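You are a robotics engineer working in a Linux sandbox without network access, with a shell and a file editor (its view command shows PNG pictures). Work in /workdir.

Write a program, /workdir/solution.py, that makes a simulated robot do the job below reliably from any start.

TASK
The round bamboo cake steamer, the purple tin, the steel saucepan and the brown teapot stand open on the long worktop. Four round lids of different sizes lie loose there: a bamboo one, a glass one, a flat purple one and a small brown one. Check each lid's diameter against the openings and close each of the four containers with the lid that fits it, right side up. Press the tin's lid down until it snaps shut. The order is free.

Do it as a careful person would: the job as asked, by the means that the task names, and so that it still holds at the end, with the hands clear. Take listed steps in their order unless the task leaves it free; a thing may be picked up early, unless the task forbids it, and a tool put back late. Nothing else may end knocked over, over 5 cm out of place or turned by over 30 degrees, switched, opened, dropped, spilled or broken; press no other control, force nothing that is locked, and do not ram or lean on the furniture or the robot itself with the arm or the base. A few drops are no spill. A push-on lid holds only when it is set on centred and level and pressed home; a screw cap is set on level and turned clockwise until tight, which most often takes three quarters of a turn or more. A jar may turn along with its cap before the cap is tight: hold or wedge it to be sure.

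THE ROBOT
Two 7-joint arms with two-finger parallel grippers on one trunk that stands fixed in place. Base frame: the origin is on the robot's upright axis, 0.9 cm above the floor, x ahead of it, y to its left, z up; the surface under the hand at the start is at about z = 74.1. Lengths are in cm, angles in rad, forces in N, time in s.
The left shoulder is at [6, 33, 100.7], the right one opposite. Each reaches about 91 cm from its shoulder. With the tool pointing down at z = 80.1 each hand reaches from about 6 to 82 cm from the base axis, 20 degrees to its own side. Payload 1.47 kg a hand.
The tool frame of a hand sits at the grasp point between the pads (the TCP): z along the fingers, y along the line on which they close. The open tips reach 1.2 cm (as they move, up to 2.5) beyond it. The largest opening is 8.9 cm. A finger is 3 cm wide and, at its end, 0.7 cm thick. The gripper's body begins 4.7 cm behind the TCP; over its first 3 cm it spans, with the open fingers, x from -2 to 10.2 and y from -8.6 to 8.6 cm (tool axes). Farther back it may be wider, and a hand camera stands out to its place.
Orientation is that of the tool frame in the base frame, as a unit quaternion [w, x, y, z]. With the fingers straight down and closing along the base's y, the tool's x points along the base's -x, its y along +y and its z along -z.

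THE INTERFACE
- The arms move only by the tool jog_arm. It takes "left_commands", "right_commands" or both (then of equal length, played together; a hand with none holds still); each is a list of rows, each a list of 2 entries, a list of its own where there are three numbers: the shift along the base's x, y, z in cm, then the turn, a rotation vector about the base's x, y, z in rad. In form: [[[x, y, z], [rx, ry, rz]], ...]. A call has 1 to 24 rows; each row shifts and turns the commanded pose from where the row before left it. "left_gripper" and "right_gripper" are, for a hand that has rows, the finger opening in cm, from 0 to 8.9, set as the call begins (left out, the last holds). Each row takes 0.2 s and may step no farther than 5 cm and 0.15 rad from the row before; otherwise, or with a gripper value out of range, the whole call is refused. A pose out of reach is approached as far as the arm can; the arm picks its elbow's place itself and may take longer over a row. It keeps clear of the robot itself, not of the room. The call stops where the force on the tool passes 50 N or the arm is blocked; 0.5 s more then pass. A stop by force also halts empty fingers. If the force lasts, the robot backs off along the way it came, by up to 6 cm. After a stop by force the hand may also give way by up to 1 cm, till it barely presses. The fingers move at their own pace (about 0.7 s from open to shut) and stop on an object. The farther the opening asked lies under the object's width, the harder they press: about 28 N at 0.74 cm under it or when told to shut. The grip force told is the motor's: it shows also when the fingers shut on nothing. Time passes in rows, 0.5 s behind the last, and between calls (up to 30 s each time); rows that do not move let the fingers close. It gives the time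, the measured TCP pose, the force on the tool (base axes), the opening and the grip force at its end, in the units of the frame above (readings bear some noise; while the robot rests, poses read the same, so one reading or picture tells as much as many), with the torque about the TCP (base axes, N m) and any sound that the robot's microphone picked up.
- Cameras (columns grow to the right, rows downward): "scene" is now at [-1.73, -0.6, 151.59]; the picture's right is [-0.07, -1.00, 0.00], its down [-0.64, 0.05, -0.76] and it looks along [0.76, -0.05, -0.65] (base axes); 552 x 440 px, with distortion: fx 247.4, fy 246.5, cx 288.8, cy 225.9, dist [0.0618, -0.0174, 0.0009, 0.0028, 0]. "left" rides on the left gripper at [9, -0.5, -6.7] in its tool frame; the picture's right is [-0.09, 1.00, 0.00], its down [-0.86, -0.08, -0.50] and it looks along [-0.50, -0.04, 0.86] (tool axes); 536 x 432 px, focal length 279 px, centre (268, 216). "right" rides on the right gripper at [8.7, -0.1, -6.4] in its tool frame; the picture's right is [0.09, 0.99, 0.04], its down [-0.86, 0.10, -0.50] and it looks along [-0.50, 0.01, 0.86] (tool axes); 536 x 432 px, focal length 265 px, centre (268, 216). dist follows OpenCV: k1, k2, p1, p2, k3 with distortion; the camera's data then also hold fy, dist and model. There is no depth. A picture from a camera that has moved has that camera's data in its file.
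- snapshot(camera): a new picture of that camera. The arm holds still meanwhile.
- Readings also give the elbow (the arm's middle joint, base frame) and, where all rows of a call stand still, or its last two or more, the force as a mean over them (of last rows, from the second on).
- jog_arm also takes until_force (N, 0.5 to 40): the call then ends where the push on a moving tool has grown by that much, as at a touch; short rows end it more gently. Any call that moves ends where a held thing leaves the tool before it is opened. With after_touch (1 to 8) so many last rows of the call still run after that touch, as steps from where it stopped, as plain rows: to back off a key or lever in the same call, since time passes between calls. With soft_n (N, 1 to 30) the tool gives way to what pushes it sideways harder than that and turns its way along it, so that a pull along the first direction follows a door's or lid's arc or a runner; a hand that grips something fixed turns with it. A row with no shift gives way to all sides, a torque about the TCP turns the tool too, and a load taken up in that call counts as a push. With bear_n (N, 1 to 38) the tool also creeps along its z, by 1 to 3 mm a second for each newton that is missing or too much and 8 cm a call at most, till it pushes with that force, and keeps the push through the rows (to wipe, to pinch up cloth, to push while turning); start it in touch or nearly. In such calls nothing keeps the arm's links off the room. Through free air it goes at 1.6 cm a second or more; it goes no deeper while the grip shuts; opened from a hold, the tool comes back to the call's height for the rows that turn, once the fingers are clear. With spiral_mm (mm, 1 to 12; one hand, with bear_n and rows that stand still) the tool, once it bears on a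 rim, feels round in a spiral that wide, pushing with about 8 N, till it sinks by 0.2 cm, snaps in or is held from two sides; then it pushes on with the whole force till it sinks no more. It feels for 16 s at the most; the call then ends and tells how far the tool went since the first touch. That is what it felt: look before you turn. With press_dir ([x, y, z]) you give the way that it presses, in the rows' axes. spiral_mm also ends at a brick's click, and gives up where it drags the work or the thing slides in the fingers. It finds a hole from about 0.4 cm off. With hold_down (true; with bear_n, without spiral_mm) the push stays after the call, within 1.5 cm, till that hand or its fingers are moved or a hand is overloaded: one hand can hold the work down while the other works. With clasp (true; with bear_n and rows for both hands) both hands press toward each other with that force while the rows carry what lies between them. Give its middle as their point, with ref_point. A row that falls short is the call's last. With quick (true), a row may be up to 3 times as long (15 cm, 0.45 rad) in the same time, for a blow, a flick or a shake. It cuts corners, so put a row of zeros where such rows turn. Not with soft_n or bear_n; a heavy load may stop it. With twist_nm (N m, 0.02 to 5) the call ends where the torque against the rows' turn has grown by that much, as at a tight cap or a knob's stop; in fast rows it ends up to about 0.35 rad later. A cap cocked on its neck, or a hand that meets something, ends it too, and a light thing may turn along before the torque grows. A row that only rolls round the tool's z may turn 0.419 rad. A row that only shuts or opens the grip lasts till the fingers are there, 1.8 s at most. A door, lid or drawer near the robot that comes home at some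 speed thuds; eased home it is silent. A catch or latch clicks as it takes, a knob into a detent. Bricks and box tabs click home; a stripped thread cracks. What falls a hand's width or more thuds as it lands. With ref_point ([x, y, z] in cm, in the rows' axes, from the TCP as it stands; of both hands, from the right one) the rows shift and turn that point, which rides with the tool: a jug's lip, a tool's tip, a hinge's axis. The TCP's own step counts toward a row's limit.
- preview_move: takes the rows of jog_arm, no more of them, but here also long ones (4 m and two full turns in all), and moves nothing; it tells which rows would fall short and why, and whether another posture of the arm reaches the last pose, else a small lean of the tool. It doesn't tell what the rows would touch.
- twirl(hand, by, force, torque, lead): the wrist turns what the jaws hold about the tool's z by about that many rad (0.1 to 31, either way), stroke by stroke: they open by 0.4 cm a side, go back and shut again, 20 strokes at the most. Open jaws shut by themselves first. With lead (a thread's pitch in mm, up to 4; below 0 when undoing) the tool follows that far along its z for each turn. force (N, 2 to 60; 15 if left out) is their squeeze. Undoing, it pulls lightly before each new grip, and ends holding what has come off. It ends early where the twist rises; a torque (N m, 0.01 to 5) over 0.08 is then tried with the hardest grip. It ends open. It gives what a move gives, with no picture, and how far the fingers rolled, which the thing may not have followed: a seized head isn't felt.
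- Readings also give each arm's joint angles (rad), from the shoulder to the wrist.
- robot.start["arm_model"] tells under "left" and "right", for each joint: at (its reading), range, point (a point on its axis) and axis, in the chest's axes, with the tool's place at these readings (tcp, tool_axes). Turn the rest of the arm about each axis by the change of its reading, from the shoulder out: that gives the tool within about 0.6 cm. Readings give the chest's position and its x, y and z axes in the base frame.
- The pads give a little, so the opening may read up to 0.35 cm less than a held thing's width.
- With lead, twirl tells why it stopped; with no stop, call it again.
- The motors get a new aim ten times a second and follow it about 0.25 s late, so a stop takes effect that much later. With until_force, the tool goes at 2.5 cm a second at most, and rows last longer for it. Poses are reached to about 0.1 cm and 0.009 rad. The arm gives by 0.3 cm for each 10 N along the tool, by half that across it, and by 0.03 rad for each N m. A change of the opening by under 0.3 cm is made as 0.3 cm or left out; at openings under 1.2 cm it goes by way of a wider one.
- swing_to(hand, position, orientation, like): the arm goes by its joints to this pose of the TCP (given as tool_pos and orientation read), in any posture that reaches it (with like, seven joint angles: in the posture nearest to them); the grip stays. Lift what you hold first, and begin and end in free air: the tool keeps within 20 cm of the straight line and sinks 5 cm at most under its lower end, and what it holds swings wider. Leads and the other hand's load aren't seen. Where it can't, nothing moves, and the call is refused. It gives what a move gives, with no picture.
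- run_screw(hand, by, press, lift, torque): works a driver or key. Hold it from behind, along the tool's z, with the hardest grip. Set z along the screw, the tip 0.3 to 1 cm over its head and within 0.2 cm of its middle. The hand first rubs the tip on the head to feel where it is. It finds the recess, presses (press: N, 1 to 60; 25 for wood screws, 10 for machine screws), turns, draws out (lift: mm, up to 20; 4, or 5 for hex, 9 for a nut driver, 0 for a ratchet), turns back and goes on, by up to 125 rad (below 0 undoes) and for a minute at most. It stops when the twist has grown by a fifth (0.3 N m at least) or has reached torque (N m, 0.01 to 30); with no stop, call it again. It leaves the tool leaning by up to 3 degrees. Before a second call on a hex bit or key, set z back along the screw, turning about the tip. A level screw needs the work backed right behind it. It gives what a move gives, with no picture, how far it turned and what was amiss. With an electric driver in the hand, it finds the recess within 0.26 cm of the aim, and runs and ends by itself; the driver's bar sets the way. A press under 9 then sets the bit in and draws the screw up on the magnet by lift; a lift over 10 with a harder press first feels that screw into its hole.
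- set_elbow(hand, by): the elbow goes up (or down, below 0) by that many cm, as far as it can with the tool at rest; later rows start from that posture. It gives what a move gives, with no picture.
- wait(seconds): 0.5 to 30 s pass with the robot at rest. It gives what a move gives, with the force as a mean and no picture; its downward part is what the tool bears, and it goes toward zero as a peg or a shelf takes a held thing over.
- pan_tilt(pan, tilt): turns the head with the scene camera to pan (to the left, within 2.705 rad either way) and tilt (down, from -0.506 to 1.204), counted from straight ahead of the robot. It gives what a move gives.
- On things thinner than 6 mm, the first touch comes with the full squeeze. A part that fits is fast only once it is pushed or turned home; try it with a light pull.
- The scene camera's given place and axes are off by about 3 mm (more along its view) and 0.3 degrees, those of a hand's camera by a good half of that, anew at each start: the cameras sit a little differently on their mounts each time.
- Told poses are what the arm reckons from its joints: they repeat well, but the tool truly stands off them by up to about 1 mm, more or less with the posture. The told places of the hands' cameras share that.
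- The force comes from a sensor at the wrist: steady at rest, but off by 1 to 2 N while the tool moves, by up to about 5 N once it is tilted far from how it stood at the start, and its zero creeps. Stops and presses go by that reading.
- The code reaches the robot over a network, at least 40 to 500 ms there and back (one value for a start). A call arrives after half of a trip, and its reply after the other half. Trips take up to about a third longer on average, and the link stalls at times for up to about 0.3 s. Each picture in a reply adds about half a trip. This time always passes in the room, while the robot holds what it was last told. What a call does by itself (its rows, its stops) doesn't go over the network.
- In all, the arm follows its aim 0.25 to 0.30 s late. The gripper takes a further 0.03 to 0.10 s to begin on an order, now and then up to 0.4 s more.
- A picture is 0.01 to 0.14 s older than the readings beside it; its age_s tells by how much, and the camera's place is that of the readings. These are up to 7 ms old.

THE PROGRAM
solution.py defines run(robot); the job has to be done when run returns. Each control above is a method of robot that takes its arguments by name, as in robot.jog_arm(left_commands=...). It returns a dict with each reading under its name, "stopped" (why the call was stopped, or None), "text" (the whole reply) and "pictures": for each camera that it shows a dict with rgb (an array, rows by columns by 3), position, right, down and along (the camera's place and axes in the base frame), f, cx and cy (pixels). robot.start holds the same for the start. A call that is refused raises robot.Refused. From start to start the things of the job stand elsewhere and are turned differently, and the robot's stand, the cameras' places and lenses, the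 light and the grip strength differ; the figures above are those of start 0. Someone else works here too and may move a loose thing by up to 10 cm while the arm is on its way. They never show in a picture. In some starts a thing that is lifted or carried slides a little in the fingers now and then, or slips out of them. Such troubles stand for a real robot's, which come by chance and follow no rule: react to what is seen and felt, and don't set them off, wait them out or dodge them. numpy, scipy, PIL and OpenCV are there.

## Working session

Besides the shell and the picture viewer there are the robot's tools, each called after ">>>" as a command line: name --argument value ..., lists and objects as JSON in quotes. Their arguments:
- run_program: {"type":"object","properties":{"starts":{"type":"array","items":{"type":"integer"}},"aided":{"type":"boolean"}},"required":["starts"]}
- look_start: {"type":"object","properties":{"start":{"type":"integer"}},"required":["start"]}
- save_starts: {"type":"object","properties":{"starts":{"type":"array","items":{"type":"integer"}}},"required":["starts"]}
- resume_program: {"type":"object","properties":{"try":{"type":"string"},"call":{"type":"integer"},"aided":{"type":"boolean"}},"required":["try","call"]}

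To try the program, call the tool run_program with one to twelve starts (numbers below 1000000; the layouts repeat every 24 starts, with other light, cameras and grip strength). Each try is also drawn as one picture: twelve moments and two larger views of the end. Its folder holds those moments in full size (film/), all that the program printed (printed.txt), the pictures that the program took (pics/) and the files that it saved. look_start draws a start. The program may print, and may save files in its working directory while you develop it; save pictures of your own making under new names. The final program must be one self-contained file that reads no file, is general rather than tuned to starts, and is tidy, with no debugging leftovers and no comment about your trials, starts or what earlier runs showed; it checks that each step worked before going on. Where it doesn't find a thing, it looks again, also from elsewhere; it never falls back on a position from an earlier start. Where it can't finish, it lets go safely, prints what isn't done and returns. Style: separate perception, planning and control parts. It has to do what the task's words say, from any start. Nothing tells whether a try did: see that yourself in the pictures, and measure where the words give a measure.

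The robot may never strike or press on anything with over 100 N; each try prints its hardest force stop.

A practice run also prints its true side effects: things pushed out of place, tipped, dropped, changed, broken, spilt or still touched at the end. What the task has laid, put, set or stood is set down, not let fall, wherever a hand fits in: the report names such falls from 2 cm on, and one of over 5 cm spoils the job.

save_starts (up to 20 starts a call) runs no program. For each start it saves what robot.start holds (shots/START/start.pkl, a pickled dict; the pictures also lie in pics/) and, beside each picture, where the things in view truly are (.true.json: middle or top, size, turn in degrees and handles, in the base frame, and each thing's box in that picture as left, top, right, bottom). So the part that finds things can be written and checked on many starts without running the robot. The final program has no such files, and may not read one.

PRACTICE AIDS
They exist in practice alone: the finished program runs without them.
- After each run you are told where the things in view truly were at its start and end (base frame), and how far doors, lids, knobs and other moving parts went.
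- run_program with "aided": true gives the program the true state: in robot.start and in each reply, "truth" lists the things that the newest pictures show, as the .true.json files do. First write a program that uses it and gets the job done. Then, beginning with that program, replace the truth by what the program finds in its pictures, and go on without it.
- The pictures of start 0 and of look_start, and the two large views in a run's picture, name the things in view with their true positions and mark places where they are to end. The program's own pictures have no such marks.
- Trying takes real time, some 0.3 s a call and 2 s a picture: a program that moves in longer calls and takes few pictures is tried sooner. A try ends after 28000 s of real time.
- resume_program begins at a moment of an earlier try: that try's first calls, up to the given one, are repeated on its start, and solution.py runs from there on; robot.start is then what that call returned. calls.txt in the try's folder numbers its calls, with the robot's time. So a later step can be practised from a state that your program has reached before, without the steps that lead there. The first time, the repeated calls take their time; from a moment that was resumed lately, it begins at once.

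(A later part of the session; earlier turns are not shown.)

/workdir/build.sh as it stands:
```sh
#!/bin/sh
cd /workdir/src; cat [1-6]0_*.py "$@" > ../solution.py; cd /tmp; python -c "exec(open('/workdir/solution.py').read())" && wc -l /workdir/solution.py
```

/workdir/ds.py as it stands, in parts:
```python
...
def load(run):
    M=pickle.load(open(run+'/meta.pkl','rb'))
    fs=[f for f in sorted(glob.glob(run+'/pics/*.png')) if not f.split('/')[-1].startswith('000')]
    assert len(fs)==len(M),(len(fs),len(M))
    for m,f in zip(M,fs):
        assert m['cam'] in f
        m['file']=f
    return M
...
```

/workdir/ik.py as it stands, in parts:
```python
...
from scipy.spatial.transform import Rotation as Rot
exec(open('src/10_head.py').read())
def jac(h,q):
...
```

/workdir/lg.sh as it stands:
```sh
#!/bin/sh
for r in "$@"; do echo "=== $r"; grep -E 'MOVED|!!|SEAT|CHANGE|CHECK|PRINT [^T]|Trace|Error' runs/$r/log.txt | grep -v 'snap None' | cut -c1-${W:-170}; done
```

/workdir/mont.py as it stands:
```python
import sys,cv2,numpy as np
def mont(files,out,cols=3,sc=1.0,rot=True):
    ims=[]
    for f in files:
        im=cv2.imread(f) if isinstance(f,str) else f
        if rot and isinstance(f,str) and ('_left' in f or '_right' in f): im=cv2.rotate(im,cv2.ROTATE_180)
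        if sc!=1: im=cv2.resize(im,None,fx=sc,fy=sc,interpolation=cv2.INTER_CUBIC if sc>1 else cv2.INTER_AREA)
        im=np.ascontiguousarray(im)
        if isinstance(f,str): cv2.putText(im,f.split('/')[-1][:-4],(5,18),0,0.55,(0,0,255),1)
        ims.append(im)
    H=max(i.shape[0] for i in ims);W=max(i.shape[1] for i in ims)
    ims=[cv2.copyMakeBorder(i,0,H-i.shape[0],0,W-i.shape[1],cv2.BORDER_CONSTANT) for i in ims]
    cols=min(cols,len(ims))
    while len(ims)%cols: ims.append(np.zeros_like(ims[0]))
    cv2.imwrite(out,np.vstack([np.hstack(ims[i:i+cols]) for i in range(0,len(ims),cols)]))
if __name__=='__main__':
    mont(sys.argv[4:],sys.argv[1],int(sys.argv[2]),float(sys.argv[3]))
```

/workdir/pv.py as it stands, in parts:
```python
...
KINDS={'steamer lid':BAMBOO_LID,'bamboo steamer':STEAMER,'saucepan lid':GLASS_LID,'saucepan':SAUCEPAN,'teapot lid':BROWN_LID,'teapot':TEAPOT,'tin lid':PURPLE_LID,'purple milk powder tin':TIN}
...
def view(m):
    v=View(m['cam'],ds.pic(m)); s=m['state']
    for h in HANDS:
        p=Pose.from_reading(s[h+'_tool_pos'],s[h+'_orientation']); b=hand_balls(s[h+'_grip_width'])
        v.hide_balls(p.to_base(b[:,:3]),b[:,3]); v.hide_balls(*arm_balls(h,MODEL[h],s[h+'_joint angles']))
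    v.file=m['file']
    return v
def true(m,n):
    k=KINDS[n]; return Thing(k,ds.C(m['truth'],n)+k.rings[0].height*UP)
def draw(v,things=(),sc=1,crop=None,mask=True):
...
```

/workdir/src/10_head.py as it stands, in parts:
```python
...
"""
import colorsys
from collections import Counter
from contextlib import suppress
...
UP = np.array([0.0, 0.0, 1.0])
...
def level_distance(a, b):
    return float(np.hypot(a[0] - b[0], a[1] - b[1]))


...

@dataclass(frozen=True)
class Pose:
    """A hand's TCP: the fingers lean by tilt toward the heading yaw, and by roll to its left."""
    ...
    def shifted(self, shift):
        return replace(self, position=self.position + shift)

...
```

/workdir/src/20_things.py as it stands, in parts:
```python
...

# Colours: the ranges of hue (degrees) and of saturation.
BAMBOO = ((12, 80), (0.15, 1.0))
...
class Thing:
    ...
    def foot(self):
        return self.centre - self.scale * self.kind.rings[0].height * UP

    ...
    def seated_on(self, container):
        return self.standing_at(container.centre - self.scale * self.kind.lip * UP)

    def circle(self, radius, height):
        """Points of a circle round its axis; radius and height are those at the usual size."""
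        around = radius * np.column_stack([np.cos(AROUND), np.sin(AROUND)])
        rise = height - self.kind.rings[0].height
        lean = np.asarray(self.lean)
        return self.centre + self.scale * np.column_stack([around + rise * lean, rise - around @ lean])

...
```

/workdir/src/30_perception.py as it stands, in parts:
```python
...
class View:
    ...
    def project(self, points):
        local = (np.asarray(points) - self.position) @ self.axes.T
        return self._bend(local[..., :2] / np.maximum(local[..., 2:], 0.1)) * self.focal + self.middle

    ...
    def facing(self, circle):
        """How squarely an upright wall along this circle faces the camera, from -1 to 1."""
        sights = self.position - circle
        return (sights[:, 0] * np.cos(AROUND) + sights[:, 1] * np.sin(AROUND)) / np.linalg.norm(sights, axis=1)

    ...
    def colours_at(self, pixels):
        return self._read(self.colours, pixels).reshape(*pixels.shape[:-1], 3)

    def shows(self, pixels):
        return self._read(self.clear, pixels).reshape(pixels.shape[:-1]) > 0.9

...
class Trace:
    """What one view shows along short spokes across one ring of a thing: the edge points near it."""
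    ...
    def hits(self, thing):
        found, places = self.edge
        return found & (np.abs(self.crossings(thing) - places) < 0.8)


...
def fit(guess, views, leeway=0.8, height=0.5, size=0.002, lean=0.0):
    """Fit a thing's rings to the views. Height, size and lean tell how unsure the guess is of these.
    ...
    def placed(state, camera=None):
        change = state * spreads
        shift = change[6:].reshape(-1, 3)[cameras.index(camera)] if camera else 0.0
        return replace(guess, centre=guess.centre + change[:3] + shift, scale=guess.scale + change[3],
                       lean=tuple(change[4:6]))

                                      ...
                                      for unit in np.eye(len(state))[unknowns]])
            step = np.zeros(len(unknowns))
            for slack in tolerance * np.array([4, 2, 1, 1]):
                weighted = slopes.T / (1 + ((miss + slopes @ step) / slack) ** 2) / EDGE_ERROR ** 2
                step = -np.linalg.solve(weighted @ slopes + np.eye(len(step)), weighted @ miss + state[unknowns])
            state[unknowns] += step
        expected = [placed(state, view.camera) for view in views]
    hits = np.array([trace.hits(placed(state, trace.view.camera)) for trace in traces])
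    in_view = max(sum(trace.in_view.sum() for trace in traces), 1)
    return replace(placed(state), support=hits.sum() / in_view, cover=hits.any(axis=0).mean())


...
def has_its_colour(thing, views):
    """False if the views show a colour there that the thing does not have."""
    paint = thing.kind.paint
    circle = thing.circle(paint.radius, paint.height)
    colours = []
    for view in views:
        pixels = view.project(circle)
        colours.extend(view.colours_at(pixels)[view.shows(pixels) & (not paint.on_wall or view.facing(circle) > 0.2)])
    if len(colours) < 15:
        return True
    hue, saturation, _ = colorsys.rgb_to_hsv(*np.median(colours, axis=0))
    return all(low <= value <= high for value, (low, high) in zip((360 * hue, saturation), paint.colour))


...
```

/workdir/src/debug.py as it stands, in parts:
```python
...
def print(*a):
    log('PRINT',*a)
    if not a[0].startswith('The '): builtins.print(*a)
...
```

```bash
cd /workdir && ./lg.sh 016_start0 016_start3; grep -E 'find|GRASP' runs/016_start3/log.txt | grep -v 'survey' | cut -c1-190
```

```text
=== 016_start0
  65.2 SEAT bamboo lid True believed [0.01 0.03 0.23] true [0.1  0.   9.97]
  71.7 CHECK bamboo lid True lean 0.3 dz 0.13 true [0.   0.1  6.33] 0
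 124.4 SEAT glass lid True believed [0.06 0.07 0.06] true [ 0.11 -0.09 12.38]
 130.5 CHECK glass lid True lean 0.3 dz 0.10 true [0.11 0.01 8.58] 0
 176.1 SEAT brown lid True believed [-0.01 -0.02  0.02] true [ 0.04 -0.   14.65]
 182.3 CHECK brown lid True lean 0.4 dz -0.10 true [-0.06  0.1  10.92] 0
 241.5 SEAT purple lid True believed [0.06 0.01 0.05] true [ 0.    0.   19.73]
 253.0 CHECK purple lid True lean 0.8 dz 0.09 true [ 0.  0. 16.] 0
 274.4 PRINT All four containers are closed.
=== 016_start3
  71.5 SEAT bamboo lid True believed [0.03 0.04 0.05] true [ 0.    0.   10.07]
  79.4 CHECK bamboo lid True lean 0.1 dz 0.06 true [ 0.   -0.1   6.33] 0
 136.9 SEAT glass lid True believed [-0.05  0.    0.18] true [-0.02  0.02 12.42]
 144.9 CHECK glass lid True lean 0.5 dz 0.15 true [-0.12  0.02  8.68] 0
 189.1 !! jog_arm None stopped in row 6 (right hand): the held thing left the tool; the commanded pose is now the measured one [] 
 189.1 PRINT Closing the teapot, attempt 1: stopped in row 6 (right hand): the held thing left the tool; the commanded pose is now the measured one.
 195.6 MOVED teapot lid [59.7, 12.8, 80.3] [58.0, 5.3, 76.5] tilt 0 yaw 176.0 171.0 survey<do
 224.0 PRINT Closing the teapot, attempt 2: the brown lid is not where it was seen.
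 257.2 PRINT Closing the teapot, attempt 3: the brown lid is not where it was seen.
 336.1 SEAT purple lid True believed [ 0.06  0.01 -0.05] true [ 0.    0.   19.83]
 350.8 CHECK purple lid True lean 0.6 dz -0.17 true [ 0.  0. 16.] 0
 432.6 SEAT brown lid True believed [ 0.06 -0.02 -0.12] true [ 0.18  0.08 14.82]
 440.4 CHECK brown lid True lean 1.3 dz -0.24 true [ 0.18  0.08 10.95] 0
 442.9 PRINT All four containers are closed.
  13.5 GRASP bamboo lid [40.38 48.02 74.28] ('left',) 3 15 room 16.6 out [0. 0. 0.]
  23.3   find steamer l #7 look_at<measure_rim d [-0.29 -0.05  0.  ] err [-0.33 -0.3  -0.39] s 0.997 sup 1.00 cov 0.81 lean 0.0 tt 0 0.0s
  23.3   find steamer l #7 look_at<measure_rim d [-0.  0.  0.] err [-0.33 -0.3  -0.39] s 0.997 sup 1.00 cov 0.81 lean 0.0 tt 0 0.0s
  28.6   find steamer l #9 look_at<measure_rim d [ 0.03  0.05 -0.03] err [-0.29 -0.26 -0.43] s 0.997 sup 0.73 cov 0.72 lean 0.0 tt 0 0.0s
  28.6   find steamer ll #9 look_at<measure_rim d [-0.02 -0.03  0.03] err [-0.31 -0.29 -0.39] s 0.996 sup 0.83 cov 0.82 lean 0.0 tt 0 0.0s
  34.1   find bamboo lid l #11 look_at<approach d [-0.04  0.03 -0.12] err [-0.25 -0.35 -0.32] s 0.994 sup 1.00 cov 0.83 lean 0.0 tt 0 0.0s
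  34.1   find bamboo lid l #11 look_at<approach d [ 0. -0. -0.] err [-0.25 -0.35 -0.33] s 0.994 sup 1.00 cov 0.83 lean 0.0 tt 0 0.0s
  40.6   find bamboo lid l #13 look_at<approach d [-0.01  0.05 -0.02] err [-0.26 -0.3  -0.34] s 0.994 sup 1.00 cov 0.78 lean 0.0 tt 0 0.0s
  40.6   find bamboo lid ll #13 look_at<approach d [ 0.   -0.02 -0.01] err [-0.26 -0.31 -0.35] s 0.994 sup 1.00 cov 0.83 lean 0.0 tt 0 0.0s
  44.1   find bamboo lid l #15 look_at<approach d [ 0.01  0.05 -0.  ] err [-0.25 -0.27 -0.36] s 0.994 sup 1.00 cov 0.78 lean 0.0 tt 0 0.0s
  44.1   find bamboo lid lll #15 look_at<approach d [-0.01 -0.02  0.  ] err [-0.26 -0.29 -0.35] s 0.994 sup 1.00 cov 0.84 lean 0.0 tt 0 0.0s
  55.7   find bamboo lid l #17 check_hold<pick_up d [ 0.02 -0.18 -0.05] err [-0.18 -0.22 -0.39] s 0.994 sup 1.00 cov 0.74 lean 0.5 tt 0 0.0s
  55.7   find bamboo lid l #17 check_hold<pick_up d [-0.01 -0.19 -0.05] err [-0.21 -0.23 -0.38] s 0.994 sup 1.00 cov 0.74 lean 0.0 tt 0 0.0s
  59.6   find bamboo lid l #18 check_hold<put_on d [0.01 0.08 0.03] err [-0.17 -0.23 -0.38] s 0.994 sup 0.97 cov 0.71 lean 0.6 tt 0 0.0s
  59.6   find bamboo lid l #18 check_hold<put_on d [-0.03  0.05  0.04] err [-0.21 -0.26 -0.37] s 0.994 sup 0.93 cov 0.68 lean 0.0 tt 0 0.0s
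  64.5   find bamboo lid l #21 check_hold<set_into_seat d [ 0.07 -0.02 -0.04] err [-0.23 -0.28 -0.4 ] s 0.994 sup 1.00 cov 0.73 lean 1.0 tt 0 0.0s
  64.5   find bamboo lid l #21 check_hold<set_into_seat d [ 0.01 -0.   -0.03] err [-0.28 -0.26 -0.39] s 0.994 sup 0.97 cov 0.71 lean 0.0 tt 0 0.0s
  79.4   find bamboo lid ll #24 is_seated<is_seated d [ 0.12 -0.09  0.07] err [-0.15 -0.25 -0.38] s 0.995 sup 0.99 cov 1.00 lean 0.1 tt 0 0.0s
  81.9 GRASP glass lid [49.04 -5.24 74.18] ('right',) -57 20 room 2.1 out [2.5  4.33 0.  ]
  87.3   find saucepan r #29 look_at<measure_rim d [-0.03  0.01 -0.  ] err [ 0.15 -0.07 -0.43] s 1.003 sup 0.97 cov 0.78 lean 0.0 tt 0 0.0s
  87.3   find saucepan r #29 look_at<measure_rim d [-0. -0.  0.] err [ 0.15 -0.07 -0.43] s 1.003 sup 0.97 cov 0.78 lean 0.0 tt 0 0.0s
  92.5   find saucepan r #31 look_at<measure_rim d [-0.06 -0.02 -0.03] err [ 0.09 -0.09 -0.46] s 1.003 sup 0.97 cov 0.74 lean 0.0 tt 0 0.0s
  92.5   find saucepan rr #31 look_at<measure_rim d [ 0.02  0.01 -0.  ] err [ 0.11 -0.09 -0.46] s 1.003 sup 0.96 cov 0.77 lean 0.0 tt 0 0.0s
  98.2   find glass lid r #33 look_at<approach d [-0.04  0.04  0.05] err [-0.   -0.21 -0.27] s 1.000 sup 0.75 cov 0.95 lean 0.0 tt 0 0.0s
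  98.2   find glass lid r #33 look_at<approach d [ 0. -0.  0.] err [-0.   -0.21 -0.27] s 1.000 sup 0.74 cov 0.95 lean 0.0 tt 0 0.0s
 104.7   find glass lid r #35 look_at<approach d [ 0.02  0.01 -0.05] err [ 0.01 -0.2  -0.32] s 1.000 sup 0.86 cov 0.77 lean 0.0 tt 0 0.0s
 104.7   find glass lid rr #35 look_at<approach d [-0.01  0.   -0.01] err [ 0.01 -0.19 -0.33] s 1.001 sup 0.79 cov 1.00 lean 0.0 tt 0 0.0s
 108.3   find glass lid r #37 look_at<approach d [-0.01 -0.01 -0.  ] err [-0.   -0.21 -0.34] s 1.001 sup 0.90 cov 0.78 lean 0.0 tt 0 0.0s
 108.3   find glass lid rrr #37 look_at<approach d [ 0.    0.01 -0.01] err [-0.   -0.2  -0.35] s 1.002 sup 0.83 cov 1.00 lean 0.0 tt 0 0.1s
 120.9   find glass lid r #39 check_hold<pick_up d [ 0.02  0.03 -0.03] err [-0.01 -0.22 -0.36] s 1.002 sup 0.95 cov 0.78 lean 0.2 tt 0 0.0s
 120.9   find glass lid r #39 check_hold<pick_up d [ 0.01  0.02 -0.02] err [-0.02 -0.22 -0.36] s 1.002 sup 0.95 cov 0.78 lean 0.0 tt 0 0.0s
 124.5   find glass lid r #40 check_hold<put_on d [ 0.03 -0.03  0.06] err [-0.01 -0.13 -0.34] s 1.002 sup 0.92 cov 0.78 lean 0.2 tt 0 0.0s
 124.5   find glass lid r #40 check_hold<put_on d [ 0.04 -0.04  0.05] err [-0.   -0.14 -0.35] s 1.002 sup 0.91 cov 0.78 lean 0.0 tt 0 0.0s
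 129.8   find glass lid r #43 check_hold<set_into_seat d [-0.01 -0.06 -0.02] err [ 0.17 -0.06 -0.42] s 1.002 sup 0.84 cov 0.78 lean 0.2 tt 1 0.0s
 129.8   find glass lid r #43 check_hold<set_into_seat d [-0.02 -0.05 -0.02] err [ 0.16 -0.06 -0.41] s 1.002 sup 0.85 cov 0.78 lean 0.0 tt 1 0.0s
 144.9   find glass lid rr #46 is_seated<is_seated d [0.04 0.04 0.15] err [ 0.21 -0.06 -0.37] s 1.004 sup 0.81 cov 1.00 lean 0.5 tt 0 0.0s
 148.2 GRASP brown lid [59.53 12.48 74.13] ('right',) 40 15 room 2.7 out [0. 0. 0.]
 153.0   find teapot r #51 look_at<measure_rim d [-0.04  0.03  0.21] err [ 0.1  -0.13 -0.14] s 0.995 sup 0.97 cov 0.97 lean 0.0 tt 0 0.0s
 153.0   find teapot r #51 look_at<measure_rim d [0.01 0.   0.02] err [ 0.1  -0.13 -0.12] s 0.995 sup 0.99 cov 0.99 lean 0.0 tt 0 0.0s
 157.3   find teapot r #53 look_at<measure_rim d [ 0.04  0.05 -0.01] err [ 0.14 -0.08 -0.12] s 0.995 sup 0.84 cov 0.52 lean 0.0 tt 0 0.0s
 157.3   find teapot rr #53 look_at<measure_rim d [-0.02 -0.03 -0.01] err [ 0.12 -0.11 -0.14] s 0.995 sup 0.85 cov 0.89 lean 0.0 tt 0 0.0s
 162.8   find brown lid r #55 look_at<approach d [ 0.03  0.14 -0.03] err [ 0.06 -0.18 -0.4 ] s 1.003 sup 0.76 cov 1.00 lean 0.0 tt 0 0.0s
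 162.8   find brown lid r #55 look_at<approach d [-0.   -0.   -0.01] err [ 0.06 -0.19 -0.41] s 1.003 sup 0.77 cov 1.00 lean 0.0 tt 0 0.0s
 170.4   find brown lid r #57 look_at<approach d [0.04 0.06 0.05] err [ 0.1  -0.12 -0.36] s 1.003 sup 0.63 cov 0.81 lean 0.0 tt 0 0.1s
 170.4   find brown lid rr #57 look_at<approach d [-0.02 -0.02 -0.04] err [ 0.08 -0.15 -0.39] s 1.004 sup 0.68 cov 1.00 lean 0.0 tt 0 0.0s
 173.9   find brown lid r #59 look_at<approach d [ 0.02  0.07 -0.03] err [ 0.1  -0.07 -0.42] s 1.004 sup 0.47 cov 0.70 lean 0.0 tt 0 0.1s
 173.9   find brown lid rrr #59 look_at<approach d [-0.02 -0.05 -0.05] err [ 0.08 -0.13 -0.47] s 1.006 sup 0.54 cov 1.00 lean 0.0 tt 0 0.0s
 185.3   find brown lid r #61 check_hold<pick_up d [0.13 0.08 0.01] err [ 0.07 -0.03 -0.46] s 1.006 sup 0.70 cov 0.62 lean 1.1 tt 0 0.0s
 185.3   find brown lid r #61 check_hold<pick_up d [0.14 0.07 0.03] err [ 0.08 -0.03 -0.43] s 1.006 sup 0.70 cov 0.61 lean 0.0 tt 0 0.0s
 195.6 GRASP brown lid [58.03  5.03 74.21] ('right',) 36 15 room 3.9 out [0. 0. 0.]
 201.1   find teapot r #66 look_at<measure_rim d [0.   0.01 0.15] err [ 0.11 -0.14 -0.15] s 0.995 sup 0.93 cov 0.88 lean 0.0 tt 0 0.0s
 201.1   find teapot r #66 look_at<measure_rim d [ 0.   -0.    0.02] err [ 0.12 -0.14 -0.14] s 0.995 sup 0.95 cov 0.89 lean 0.0 tt 0 0.0s
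 206.2   find teapot r #68 look_at<measure_rim d [-0.    0.05 -0.05] err [ 0.11 -0.09 -0.18] s 0.995 sup 0.87 cov 0.54 lean 0.0 tt 0 0.0s
 206.2   find teapot rr #68 look_at<measure_rim d [-0.   -0.03  0.01] err [ 0.11 -0.12 -0.18] s 0.996 sup 0.84 cov 0.79 lean 0.0 tt 0 0.0s
 212.3   find brown lid r #70 look_at<approach d [ 0.07  0.14 -0.15] err [ 0.1  -0.13 -0.44] s 1.006 sup 0.82 cov 1.00 lean 0.0 tt 0 0.0s
 212.3   find brown lid r #70 look_at<approach d [-0.01 -0.   -0.05] err [ 0.09 -0.13 -0.49] s 1.006 sup 0.85 cov 1.00 lean 0.0 tt 0 0.0s
 220.5   find brown lid r #72 look_at<approach d [0.01 0.06 0.1 ] err [ 0.11 -0.07 -0.39] s 1.006 sup 0.61 cov 0.80 lean 0.0 tt 0 0.1s
 220.5   find brown lid rr #72 look_at<approach d [-0.01 -0.02 -0.03] err [ 0.1  -0.09 -0.42] s 1.006 sup 0.73 cov 1.00 lean 0.0 tt 0 0.0s
 224.0   find brown lid r #74 look_at<approach NONE [58.1   5.21 74.08] [58.   5.3 74.5] 0.1s
 230.7 GRASP brown lid [58.02  5.01 74.18] ('right',) 36 15 room 3.9 out [0. 0. 0.]
 235.1   find teapot r #79 look_at<measure_rim d [0.02 0.04 0.14] err [ 0.14 -0.15 -0.17] s 0.996 sup 1.00 cov 0.97 lean 0.0 tt 0 0.0s
 235.1   find teapot r #79 look_at<measure_rim d [0.   0.   0.02] err [ 0.14 -0.14 -0.15] s 0.996 sup 1.00 cov 0.97 lean 0.0 tt 0 0.0s
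 239.5   find teapot r #81 look_at<measure_rim d [-0.    0.06 -0.02] err [ 0.14 -0.08 -0.17] s 0.996 sup 0.85 cov 0.53 lean 0.0 tt 0 0.0s
 239.5   find teapot rr #81 look_at<measure_rim d [-0.   -0.03 -0.  ] err [ 0.14 -0.12 -0.17] s 0.996 sup 0.93 cov 0.95 lean 0.0 tt 0 0.0s
 245.4   find brown lid r #83 look_at<approach d [ 0.08  0.15 -0.1 ] err [ 0.1  -0.14 -0.42] s 1.006 sup 0.85 cov 1.00 lean 0.0 tt 0 0.0s
 245.4   find brown lid r #83 look_at<approach d [-0.01 -0.   -0.03] err [ 0.09 -0.14 -0.45] s 1.006 sup 0.85 cov 1.00 lean 0.0 tt 0 0.0s
 253.7   find brown lid r #85 look_at<approach d [0.   0.08 0.06] err [ 0.1  -0.06 -0.4 ] s 1.006 sup 0.61 cov 0.77 lean 0.0 tt 0 0.1s
 253.7   find brown lid rr #85 look_at<approach d [-0.01 -0.04 -0.05] err [ 0.09 -0.1  -0.45] s 1.006 sup 0.76 cov 1.00 lean 0.0 tt 0 0.0s
 257.2   find brown lid r #87 look_at<approach NONE [58.09  5.2  74.05] [58.   5.3 74.5] 0.1s
 263.9 GRASP purple lid [44.61 16.42 74.14] ('left', 'right') 0 45 room 7.0 out [0. 0. 0.]
 269.6   find tin lr #93 look_at<measure_rim d [-0.34 -0.15  0.17] err [ 0.03 -0.2  -0.34] s 1.001 sup 0.91 cov 0.95 lean 0.0 tt 0 0.0s
 269.6   find tin lr #93 look_at<measure_rim d [ 0.01 -0.    0.06] err [ 0.03 -0.2  -0.25] s 0.999 sup 0.91 cov 0.95 lean 0.0 tt 0 0.0s
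 273.0   find tin lr #96 look_at<measure_rim d [ 0.01  0.01 -0.04] err [ 0.04 -0.19 -0.28] s 0.998 sup 0.88 cov 0.89 lean 0.0 tt 0 0.0s
 273.0   find tin lrlr #96 look_at<measure_rim d [ 0.   -0.    0.02] err [ 0.04 -0.2  -0.24] s 0.997 sup 0.89 cov 0.93 lean 0.0 tt 0 0.0s
 291.2   find purple lid lr #100 look_at<approach d [ 0.09  0.03 -0.03] err [ 0.1  -0.15 -0.39] s 1.000 sup 1.00 cov 1.00 lean 0.0 tt 0 0.0s
 291.2   find purple lid lr #100 look_at<approach d [ 0.01 -0.    0.04] err [ 0.1  -0.15 -0.35] s 0.998 sup 1.00 cov 1.00 lean 0.0 tt 0 0.0s
 295.1   find purple lid lr #103 look_at<approach d [-0.02  0.01 -0.01] err [ 0.09 -0.14 -0.36] s 0.997 sup 0.97 cov 1.00 lean 0.0 tt 0 0.0s
 295.1   find purple lid lrlr #103 look_at<approach d [ 0.01 -0.    0.02] err [ 0.1  -0.14 -0.34] s 0.996 sup 0.98 cov 1.00 lean 0.0 tt 0 0.1s
 312.0   find purple lid lr #106 check_hold<pick_up d [ 0.11 -0.2   0.02] err [ 0.1  -0.21 -0.32] s 0.995 sup 0.92 cov 0.93 lean 0.9 tt 1 0.0s
 312.0   find purple lid lr #106 check_hold<pick_up d [ 0.12 -0.17  0.02] err [ 0.1  -0.19 -0.32] s 0.995 sup 0.89 cov 0.93 lean 0.0 tt 1 0.0s
 321.8   find purple lid lr #108 check_hold<put_on d [-0.   -0.01 -0.01] err [ 0.15 -0.11 -0.35] s 0.995 sup 0.93 cov 0.93 lean 0.1 tt 0 0.0s
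 321.8   find purple lid lr #108 check_hold<put_on d [-0.   -0.01 -0.  ] err [ 0.15 -0.11 -0.35] s 0.995 sup 0.92 cov 0.93 lean 0.0 tt 0 0.0s
 328.9   find purple lid lr #112 check_hold<set_into_seat d [-0.02 -0.    0.03] err [ 0.07 -0.17 -0.32] s 0.995 sup 0.94 cov 0.91 lean 0.3 tt 0 0.0s
 328.9   find purple lid lr #112 check_hold<set_into_seat d [-0.   -0.    0.01] err [ 0.09 -0.17 -0.34] s 0.995 sup 0.94 cov 0.93 lean 0.0 tt 0 0.0s
 350.8   find purple lid ll #115 is_seated<is_seated d [-0.42 -0.05 -0.17] err [-0.22 -0.24 -0.46] s 0.995 sup 1.00 cov 1.00 lean 0.6 tt 0 0.0s
 353.3   find purple lid l #116 press_shut<close d [-0.05  0.02  0.04] err [-0.27 -0.22 -0.42] s 0.995 sup 1.00 cov 0.76 lean 0.0 tt 0 0.0s
 377.1 GRASP brown lid [58.05  5.03 74.2 ] ('right',) 36 15 room 3.5 out [0. 0. 0.]
 382.4   find teapot r #121 look_at<measure_rim d [-0.01  0.04  0.18] err [ 0.13 -0.11 -0.2 ] s 0.996 sup 1.00 cov 0.95 lean 0.0 tt 0 0.0s
 382.4   find teapot r #121 look_at<measure_rim d [0.   0.   0.02] err [ 0.13 -0.11 -0.18] s 0.996 sup 1.00 cov 0.95 lean 0.0 tt 0 0.0s
 387.6   find teapot r #123 look_at<measure_rim d [ 0.    0.03 -0.03] err [ 0.14 -0.08 -0.21] s 0.996 sup 0.88 cov 0.54 lean 0.0 tt 0 0.0s
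 387.6   find teapot rr #123 look_at<measure_rim d [-0.   -0.01  0.  ] err [ 0.13 -0.09 -0.22] s 0.996 sup 0.94 cov 0.93 lean 0.0 tt 0 0.0s
 393.5   find brown lid r #125 look_at<approach d [ 0.07  0.14 -0.12] err [ 0.13 -0.12 -0.42] s 1.006 sup 0.86 cov 1.00 lean 0.0 tt 0 0.0s
 393.5   find brown lid r #125 look_at<approach d [-0.01 -0.   -0.04] err [ 0.12 -0.13 -0.46] s 1.005 sup 0.86 cov 1.00 lean 0.0 tt 0 0.0s
 401.7   find brown lid r #127 look_at<approach d [-0.    0.07  0.11] err [ 0.12 -0.06 -0.35] s 1.006 sup 0.62 cov 0.79 lean 0.0 tt 0 0.1s
 401.7   find brown lid rr #127 look_at<approach d [ 0.   -0.03 -0.05] err [ 0.12 -0.09 -0.4 ] s 1.005 sup 0.75 cov 1.00 lean 0.0 tt 0 0.0s
 405.2   find brown lid r #129 look_at<approach d [-0.01  0.08 -0.02] err [ 0.11 -0.01 -0.42] s 1.005 sup 0.47 cov 0.67 lean 0.0 tt 0 0.1s
 405.2   find brown lid rrr #129 look_at<approach d [ 0.   -0.05 -0.01] err [ 0.11 -0.06 -0.43] s 1.006 sup 0.64 cov 1.00 lean 0.0 tt 0 0.0s
 416.8   find brown lid r #131 check_hold<pick_up d [ 0.25  0.03 -0.05] err [ 0.04 -0.01 -0.42] s 1.006 sup 0.64 cov 0.57 lean 0.9 tt 0 0.0s
 416.8   find brown lid r #131 check_hold<pick_up d [ 0.25  0.02 -0.03] err [ 0.05 -0.02 -0.4 ] s 1.006 sup 0.60 cov 0.53 lean 0.0 tt 0 0.0s
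 421.1   find brown lid r #132 check_hold<put_on d [ 0.02 -0.02  0.09] err [ 0.05 -0.15 -0.41] s 1.006 sup 0.74 cov 0.68 lean 0.8 tt 0 0.0s
 421.1   find brown lid r #132 check_hold<put_on d [ 0.01 -0.01  0.1 ] err [ 0.04 -0.14 -0.41] s 1.006 sup 0.75 cov 0.68 lean 0.0 tt 0 0.0s
 425.4   find brown lid r #135 check_hold<set_into_seat d [-0.04 -0.03 -0.09] err [-0.06 -0.16 -0.47] s 1.006 sup 0.66 cov 0.57 lean 0.5 tt 0 0.0s
 425.4   find brown lid r #135 check_hold<set_into_seat d [-0.04 -0.02 -0.07] err [-0.05 -0.15 -0.45] s 1.006 sup 0.66 cov 0.57 lean 0.0 tt 0 0.0s
 440.4   find brown lid rr #138 is_seated<is_seated d [ 0.22  0.03 -0.24] err [ 0.24 -0.16 -0.55] s 1.005 sup 0.72 cov 1.00 lean 1.3 tt 0 0.0s
```

```bash
cd /workdir && awk '$1>=173 && $1<=192' runs/016_start3/log.txt | grep -v find | cut -c1-190; cat > t17.py <<'E'
from pv import *
ims=[]
M=ds.load('runs/016_start3')
for i in (72,74,131,135):
    m=M[i]; v=view(m); t=fit(true(m,'teapot lid').shifted(-0.4*UP),[v]); print(t.support,[Trace(v,t,r,0).hits(t).sum() for r in t.kind.rings],[Trace(v,t,r,0).in_view.sum() for r in t.kind.rings]); ims.append(draw(v,[t],sc=2,crop=500))
mont(ims,'v/a.png',2,1,rot=False)
E
OMP_NUM_THREADS=1 python t17.py
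```

```text
 173.9     . jog_a r [59.74 12.79 81.22] ytr [40.2 15.1 -0. ] F [0.3 0.  0. ] w 3.43 q [ 0.6  0.8  0.1  1.4 -0.1  0.7  0.1] e [ 26. -18. 117.]  approach<pick_up
 178.0     . jog_a r [59.74 12.85 79.13] ytr [40.4 15.   0.1] F [-0.2  0.3  0.6] w 3.47 q [ 0.6  0.8  0.1  1.4 -0.1  0.6  0.1] e [ 26. -18. 116.] TOUCH take<pick_up
 179.1     . jog_a r [59.74 12.87 79.24] ytr [40.2 15.1 -0. ] F [0.3 0.  0.1] w 3.43 q [ 0.6  0.8  0.1  1.4 -0.1  0.6  0.1] e [ 26. -18. 116.]  take<pick_up
 181.1     . jog_a r [59.78 12.93 79.54] ytr [40.6 15.2  0. ] F [-1.2 -1.5  4. ] w 1.9 q [ 0.6  0.8  0.1  1.4 -0.1  0.6  0.1] e [ 26. -18. 116.]  take<pick_up
 183.0     . jog_a r [59.7  12.84 80.05] ytr [40.6 14.9 -0. ] F [ 0.   0.1 -0.5] w 1.9 q [ 0.6  0.8  0.1  1.4 -0.1  0.7  0.1] e [ 26. -18. 117.]  pick_up
 185.3     . jog_a r [59.85 12.97 83.31] ytr [40.6 14.9 -0. ] F [ 0.  -0.1 -0.8] w 1.9 q [ 0.6  0.8  0.1  1.4 -0.1  0.7  0.1] e [ 26. -18. 118.]  pick_up
 187.2     . jog_a r [59.68 12.82 83.4 ] ytr [40.6 15.1  0.1] F [-0.2 -0.1 -0.8] w 1.9 q [ 0.6  0.8  0.1  1.4 -0.1  0.7  0.1] e [ 26. -19. 118.]  
 189.1 !! jog_arm None stopped in row 6 (right hand): the held thing left the tool; the commanded pose is now the measured one [] 
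 189.1     . jog_a r [56.91  0.89 89.39] ytr [31.1 15.2 -0.1] F [ 0.3  0.3 -0.1] w 0.0 q [ 0.5  0.4  0.1  1.9 -0.1  0.6  0.1] e [ 20. -25. 126.] TOUCH 
 189.1 PRINT Closing the teapot, attempt 1: stopped in row 6 (right hand): the held thing left the tool; the commanded pose is now the measured one.
 190.9     . jog_a r [56.9   0.88 89.36] ytr [31.2 15.1 -0.1] F [ 0.2 -0.1  0. ] w 3.47 q [ 0.5  0.4  0.1  1.9 -0.1  0.6  0.1] e [ 20. -25. 126.]  let_go<let_go
0.6231884057971014 [np.int64(85), np.int64(44)] [np.int64(87), np.int64(120)]
0.4358974358974359 [np.int64(72), np.int64(13)] [np.int64(75), np.int64(120)]
0.5871559633027523 [np.int64(64), np.int64(0)] [np.int64(79), np.int64(29)]
0.6407766990291263 [np.int64(68), np.int64(0)] [np.int64(80), np.int64(23)]
```

View /workdir/v/a.png

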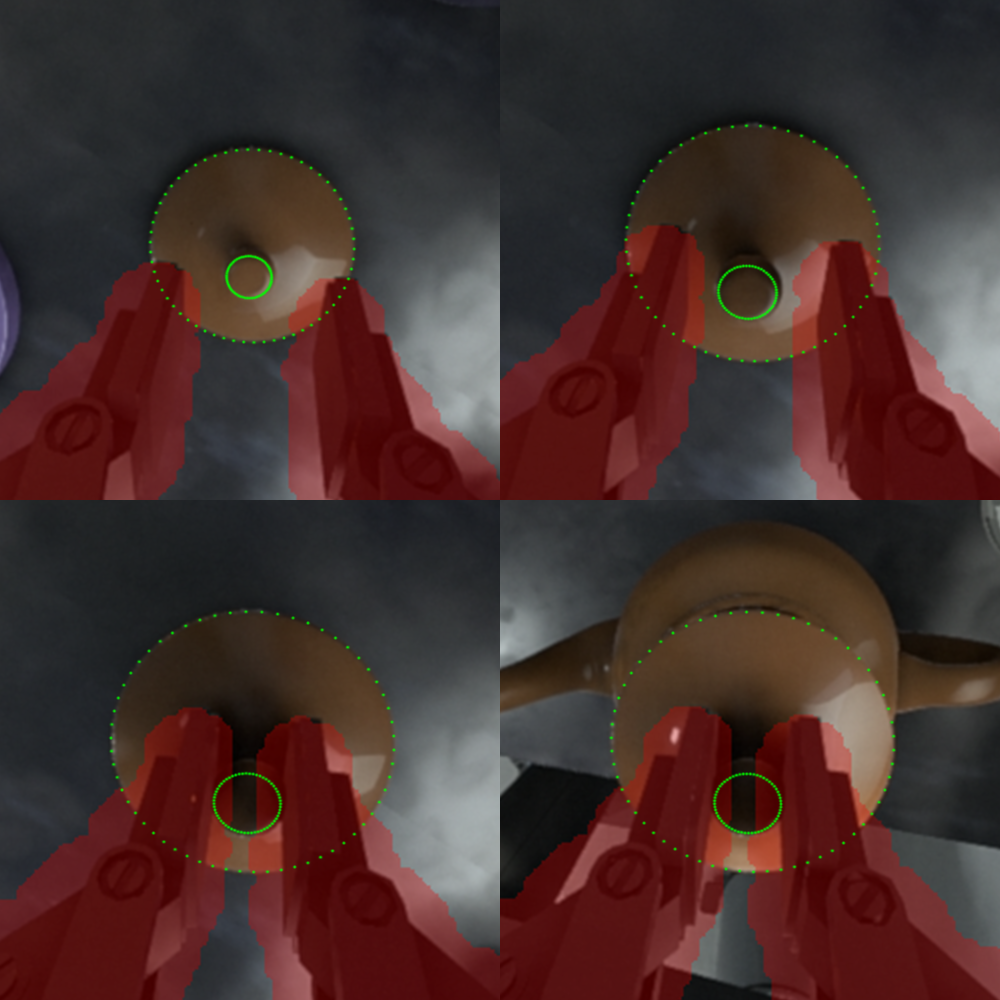

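```bash
cd /workdir && cat > t18.py <<'E'
from pv import *
res={}
for run in sorted(glob.glob('runs/01[1346]_*')+glob.glob('runs/009_*')):
    M=ds.load(run)
    for i,m in enumerate(M[::2]):
        if 'teapot lid' not in m['truth'] or 'teapot' not in m['truth']: continue
        lid,pot=true(m,'teapot lid').shifted(-0.3*UP),true(m,'teapot').shifted(-0.2*UP)
        v=view(m)
        d=level_distance(lid.centre,pot.centre)
        cases=[('onpot' if d<2 and lid.foot[2]<pot.centre[2] else 'table' if lid.foot[2]<pot.foot[2]+0.5 else 'held',lid)]+[('open',lid.seated_on(pot))]*int(d>14 and not m['held'])
        for n,t in cases:
            px=v.project(t.circle(2.6,1.9)); c=v.colours_at(px)[v.shows(px)]
            if len(c)>=40: res.setdefault((n,m['cam']=='scene'),[]).append(colorsys.rgb_to_hsv(*np.median(c,axis=0)))
for k,r in sorted(res.items()):
    r=np.array(r); print(k,len(r),'v',np.percentile(r[:,2],[0,1,10,50,90,99,100]),'s',np.percentile(r[:,1],[0,1,50,100]),'h',360*np.percentile(r[:,0],[0,1,50,99]))
E
OMP_NUM_THREADS=1 python t18.py
```

```text
Traceback (most recent call last):
  File "/workdir/t18.py", line 10, in <module>
    cases=[('onpot' if d<2 and lid.foot[2]<pot.centre[2] else 'table' if lid.foot[2]<pot.foot[2]+0.5 else 'held',lid)]+[('open',lid.seated_on(pot))]*int(d>14 and not m['held'])
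                                                                                                                                                                      ~^^^^^^^^
KeyError: 'held'
```

```bash
cd /workdir && sed -i "s/m\['held'\]/m.get('held')/" t18.py && OMP_NUM_THREADS=1 python t18.py
```

```text
('held', False) 2 v [0.31 0.31 0.32 0.38 0.44 0.45 0.45] s [0.59 0.59 0.59 0.59] h [24.76 24.79 26.29 27.78]
('held', True) 19 v [0.25 0.25 0.25 0.32 0.37 0.43 0.44] s [0.42 0.42 0.54 0.76] h [14.44 14.62 21.75 29.41]
('onpot', False) 62 v [0.26 0.29 0.4  0.61 0.74 0.88 0.96] s [0.19 0.19 0.55 0.67] h [ 4.27 11.95 25.23 29.48]
('onpot', True) 42 v [0.26 0.27 0.28 0.31 0.4  0.45 0.45] s [0.36 0.36 0.55 0.68] h [12.31 12.53 24.93 29.91]
('open', False) 97 v [0.04 0.05 0.06 0.1  0.17 0.29 0.29] s [0.51 0.53 0.84 0.95] h [ 8.25  8.46 18.95 29.08]
('open', True) 163 v [0.04 0.05 0.05 0.11 0.14 0.18 0.19] s [0.49 0.5  0.79 0.93] h [ 8.84 13.48 23.95 29.73]
('table', False) 464 v [0.26 0.29 0.41 0.5  0.61 0.92 0.97] s [0.05 0.26 0.54 0.7 ] h [ 0.67 13.21 25.43 42.14]
('table', True) 302 v [0.13 0.19 0.21 0.28 0.34 0.37 0.38] s [0.39 0.41 0.59 0.7 ] h [ 8.38 12.12 23.15 30.1 ]
```

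```bash
cd /workdir && python - <<'E'
s=open('src/20_things.py').read()
a=s.index('# Colours:'); b=s.index('@dataclass(frozen=True)\nclass Ring')
s=s[:a]+'''# Colours: the ranges of hue (degrees), saturation and brightness.
BAMBOO = ((12, 80), (0.15, 1.0), (0.1, 9.0))
BROWN = ((0, 50), (0.2, 1.0), (0.2, 9.0))
PURPLE = ((215, 360), (0.1, 1.0), (0.0, 9.0))
STEEL = ((0, 360), (0.0, 0.32), (0.0, 9.0))


'''+s[b:]
open('src/20_things.py','w').write(s)
s=open('src/30_perception.py').read()
s=s.replace('''    hue, saturation, _ = colorsys.rgb_to_hsv(*np.median(colours, axis=0))
    return all(low <= value <= high for value, (low, high) in zip((360 * hue, saturation), paint.colour))
''','''    shades = cv2.cvtColor(np.array([colours]), cv2.COLOR_RGB2HSV)[0]
    least, most = np.transpose(paint.colour)
    return np.all((least <= shades) & (shades <= most), axis=1).mean() > 0.35
''')
s=s.replace('''    in_view = max(sum(trace.in_view.sum() for trace in traces), 1)
    return replace(placed(state), support=hits.sum() / in_view, cover=hits.any(axis=0).mean())
''','''    weights = np.array([trace.ring.radius for trace in traces])
    in_view = max(weights @ [trace.in_view.sum() for trace in traces], 1.0)
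    return replace(placed(state), support=weights @ hits.sum(axis=1) / in_view, cover=hits.any(axis=0).mean())
''')
open('src/30_perception.py','w').write(s)
s=open('src/10_head.py').read().replace('import colorsys\n',''); open('src/10_head.py','w').write(s)
E
cat > t18.py <<'E'
from pv import *
from multiprocessing import Pool
def share(thing,v):
    paint=thing.kind.paint; circle=thing.circle(paint.radius,paint.height); px=v.project(circle)
    c=v.colours_at(px)[v.shows(px)&(not paint.on_wall or v.facing(circle)>0.2)]
    if len(c)<15: return None
    sh=cv2.cvtColor(c[None],cv2.COLOR_RGB2HSV)[0]; lo,hi=np.transpose(paint.colour); return np.all((lo<=sh)&(sh<=hi),axis=1).mean()
def one(run):
    out=[]
    for i,m in enumerate(ds.load(run)):
        if m['cam']=='scene' or len([n for n in KINDS if n in m['truth']])<8: continue
        v=view(m); T={n:true(m,n).shifted(-0.3*UP) for n in KINDS}
        for l,c in zip(ds.NAMES[::2],ds.NAMES[1::2]):
            d=level_distance(T[l].centre,T[c].centre)
            cases=[(l,T[l])]+[(c,T[c])]*(d>12)+[('open',T[l].seated_on(T[c]))]*(d>12 and c=='teapot')
            for n,t in cases:
                if m.get('held') and m['held'][0]!=n: continue
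                if level_distance(t.centre,m['state'][m['cam']+'_tool_pos'])<13 and (s:=share(t,v)) is not None: out.append((n,s,run[5:],i,m['tag']))
    return out
with Pool(2) as p: R=sum(p.map(one,sorted(glob.glob('runs/01[346789]_*'))),[])
for n in ds.NAMES+['open']:
    r=sorted([x[1:] for x in R if x[0]==n]); print(n,len(r),np.percentile([x[0] for x in r],[0,1,10,50,90,100]),r[0],r[1])
E
OMP_NUM_THREADS=1 python t18.py
```

```text
steamer lid 170 [1. 1. 1. 1. 1. 1.] (np.float64(1.0), '013_start0', 0, 'survey<do') (np.float64(1.0), '013_start0', 7, 'approach<pick_up')
bamboo steamer 9 [1. 1. 1. 1. 1. 1.] (np.float64(1.0), '014_start1', 3, 'survey<do') (np.float64(1.0), '014_start4', 3, 'survey<do')
saucepan lid 308 [0.86 0.88 0.94 1.   1.   1.  ] (np.float64(0.8586956521739131), '014_start11', 40, 'see_held_lid<pick_up') (np.float64(0.8777777777777778), '014_start26', 169, 'see_held_lid<lower_onto')
saucepan 11 [1. 1. 1. 1. 1. 1.] (np.float64(1.0), '014_start6', 4, 'survey<do') (np.float64(1.0), '014_start6', 24, 'survey<close')
teapot lid 245 [0.84 0.9  0.98 1.   1.   1.  ] (np.float64(0.8387096774193549), '016_start3', 135, 'check_hold<set_into_seat') (np.float64(0.8833333333333333), '014_start26', 289, 'is_seated<is_seated')
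teapot 61 [1. 1. 1. 1. 1. 1.] (np.float64(1.0), '013_start0', 4, 'survey<do') (np.float64(1.0), '013_start0', 29, 'survey<do')
tin lid 277 [0.42 0.64 0.84 1.   1.   1.  ] (np.float64(0.425), '014_start11', 94, 'approach<pick_up') (np.float64(0.6097560975609756), '014_start6', 164, 'approach<pick_up')Traceback (most recent call last):
  File "/workdir/t18.py", line 22, in <module>
    r=sorted([x[1:] for x in R if x[0]==n]); print(n,len(r),np.percentile([x[0] for x in r],[0,1,10,50,90,100]),r[0],r[1])
                                                                                                                     ~^^^
IndexError: list index out of range
```

```bash
cd /workdir && sed -i "s/for n in ds.NAMES+\['open'\]:/for n in ds.NAMES[:-1]+['open']:/" t18.py && OMP_NUM_THREADS=1 python t18.py | tail -1; ls shots | tr '\n' ' '; cat t9.py | head -40
```

```text
open 61 [0.   0.   0.   0.24 0.42 0.57] (np.float64(0.0), '014_start10', 26, 'survey<do') (np.float64(0.0), '014_start10', 54, 'survey<do')
0 1 10 1000 1001 1002 11 12 123456 13 14 15 16 17 18 19 2 20 21 22 23 24 25 3 4 48 49 5 500000 5003 6 7 77777 8 9 999999 from pv import *
res={}; ims=[]
PAIRS=[('steamer lid','bamboo steamer'),('saucepan lid','saucepan'),('teapot lid','teapot'),('tin lid','purple milk powder tin')]
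def hide(v,l): v.hide_hull(np.vstack([l.circle(l.kind.rings[0].radius+0.35,h,AROUND) for h in (0.5,l.kind.rings[0].height)]))
for lid,box in PAIRS:
  for tag in (['wlow'] if lid!='tin lid' else ['over','low']):
    k=0
    for r in RUNS:
        M=ds.load(r)
        A=[m for m in M if m['tag']==tag+' '+lid]
        if not A: continue
        vs=[view(m) for m in A]; l=true(A[-1],lid)
        for v in vs: hide(v,fit(l,[v]) if lid=='tin lid' else l)
        t=true(A[-1],box); f=fit(t,vs,0.5,0.1)
        bad=[fit(replace(t,centre=t.centre+d*heading(a)),vs,0.5,0.1).support for d in (2,6) for a in np.arange(0,6.28,0.785)]
        res.setdefault(lid+tag,[]).append([*(f.centre-t.centre),f.support,max(bad)])
        if k<5: ims.append(draw(vs[0],[f],2,320)); k+=1
    while len(ims)%5: ims.append(ims[-1]*0)
for k,v in res.items(): print(k); print(np.array(v))
mont(ims,'v/a.png',5,1,False)
```

```bash
cd /workdir && ./build.sh debug.py
```

```text
1522 /workdir/solution.py
```

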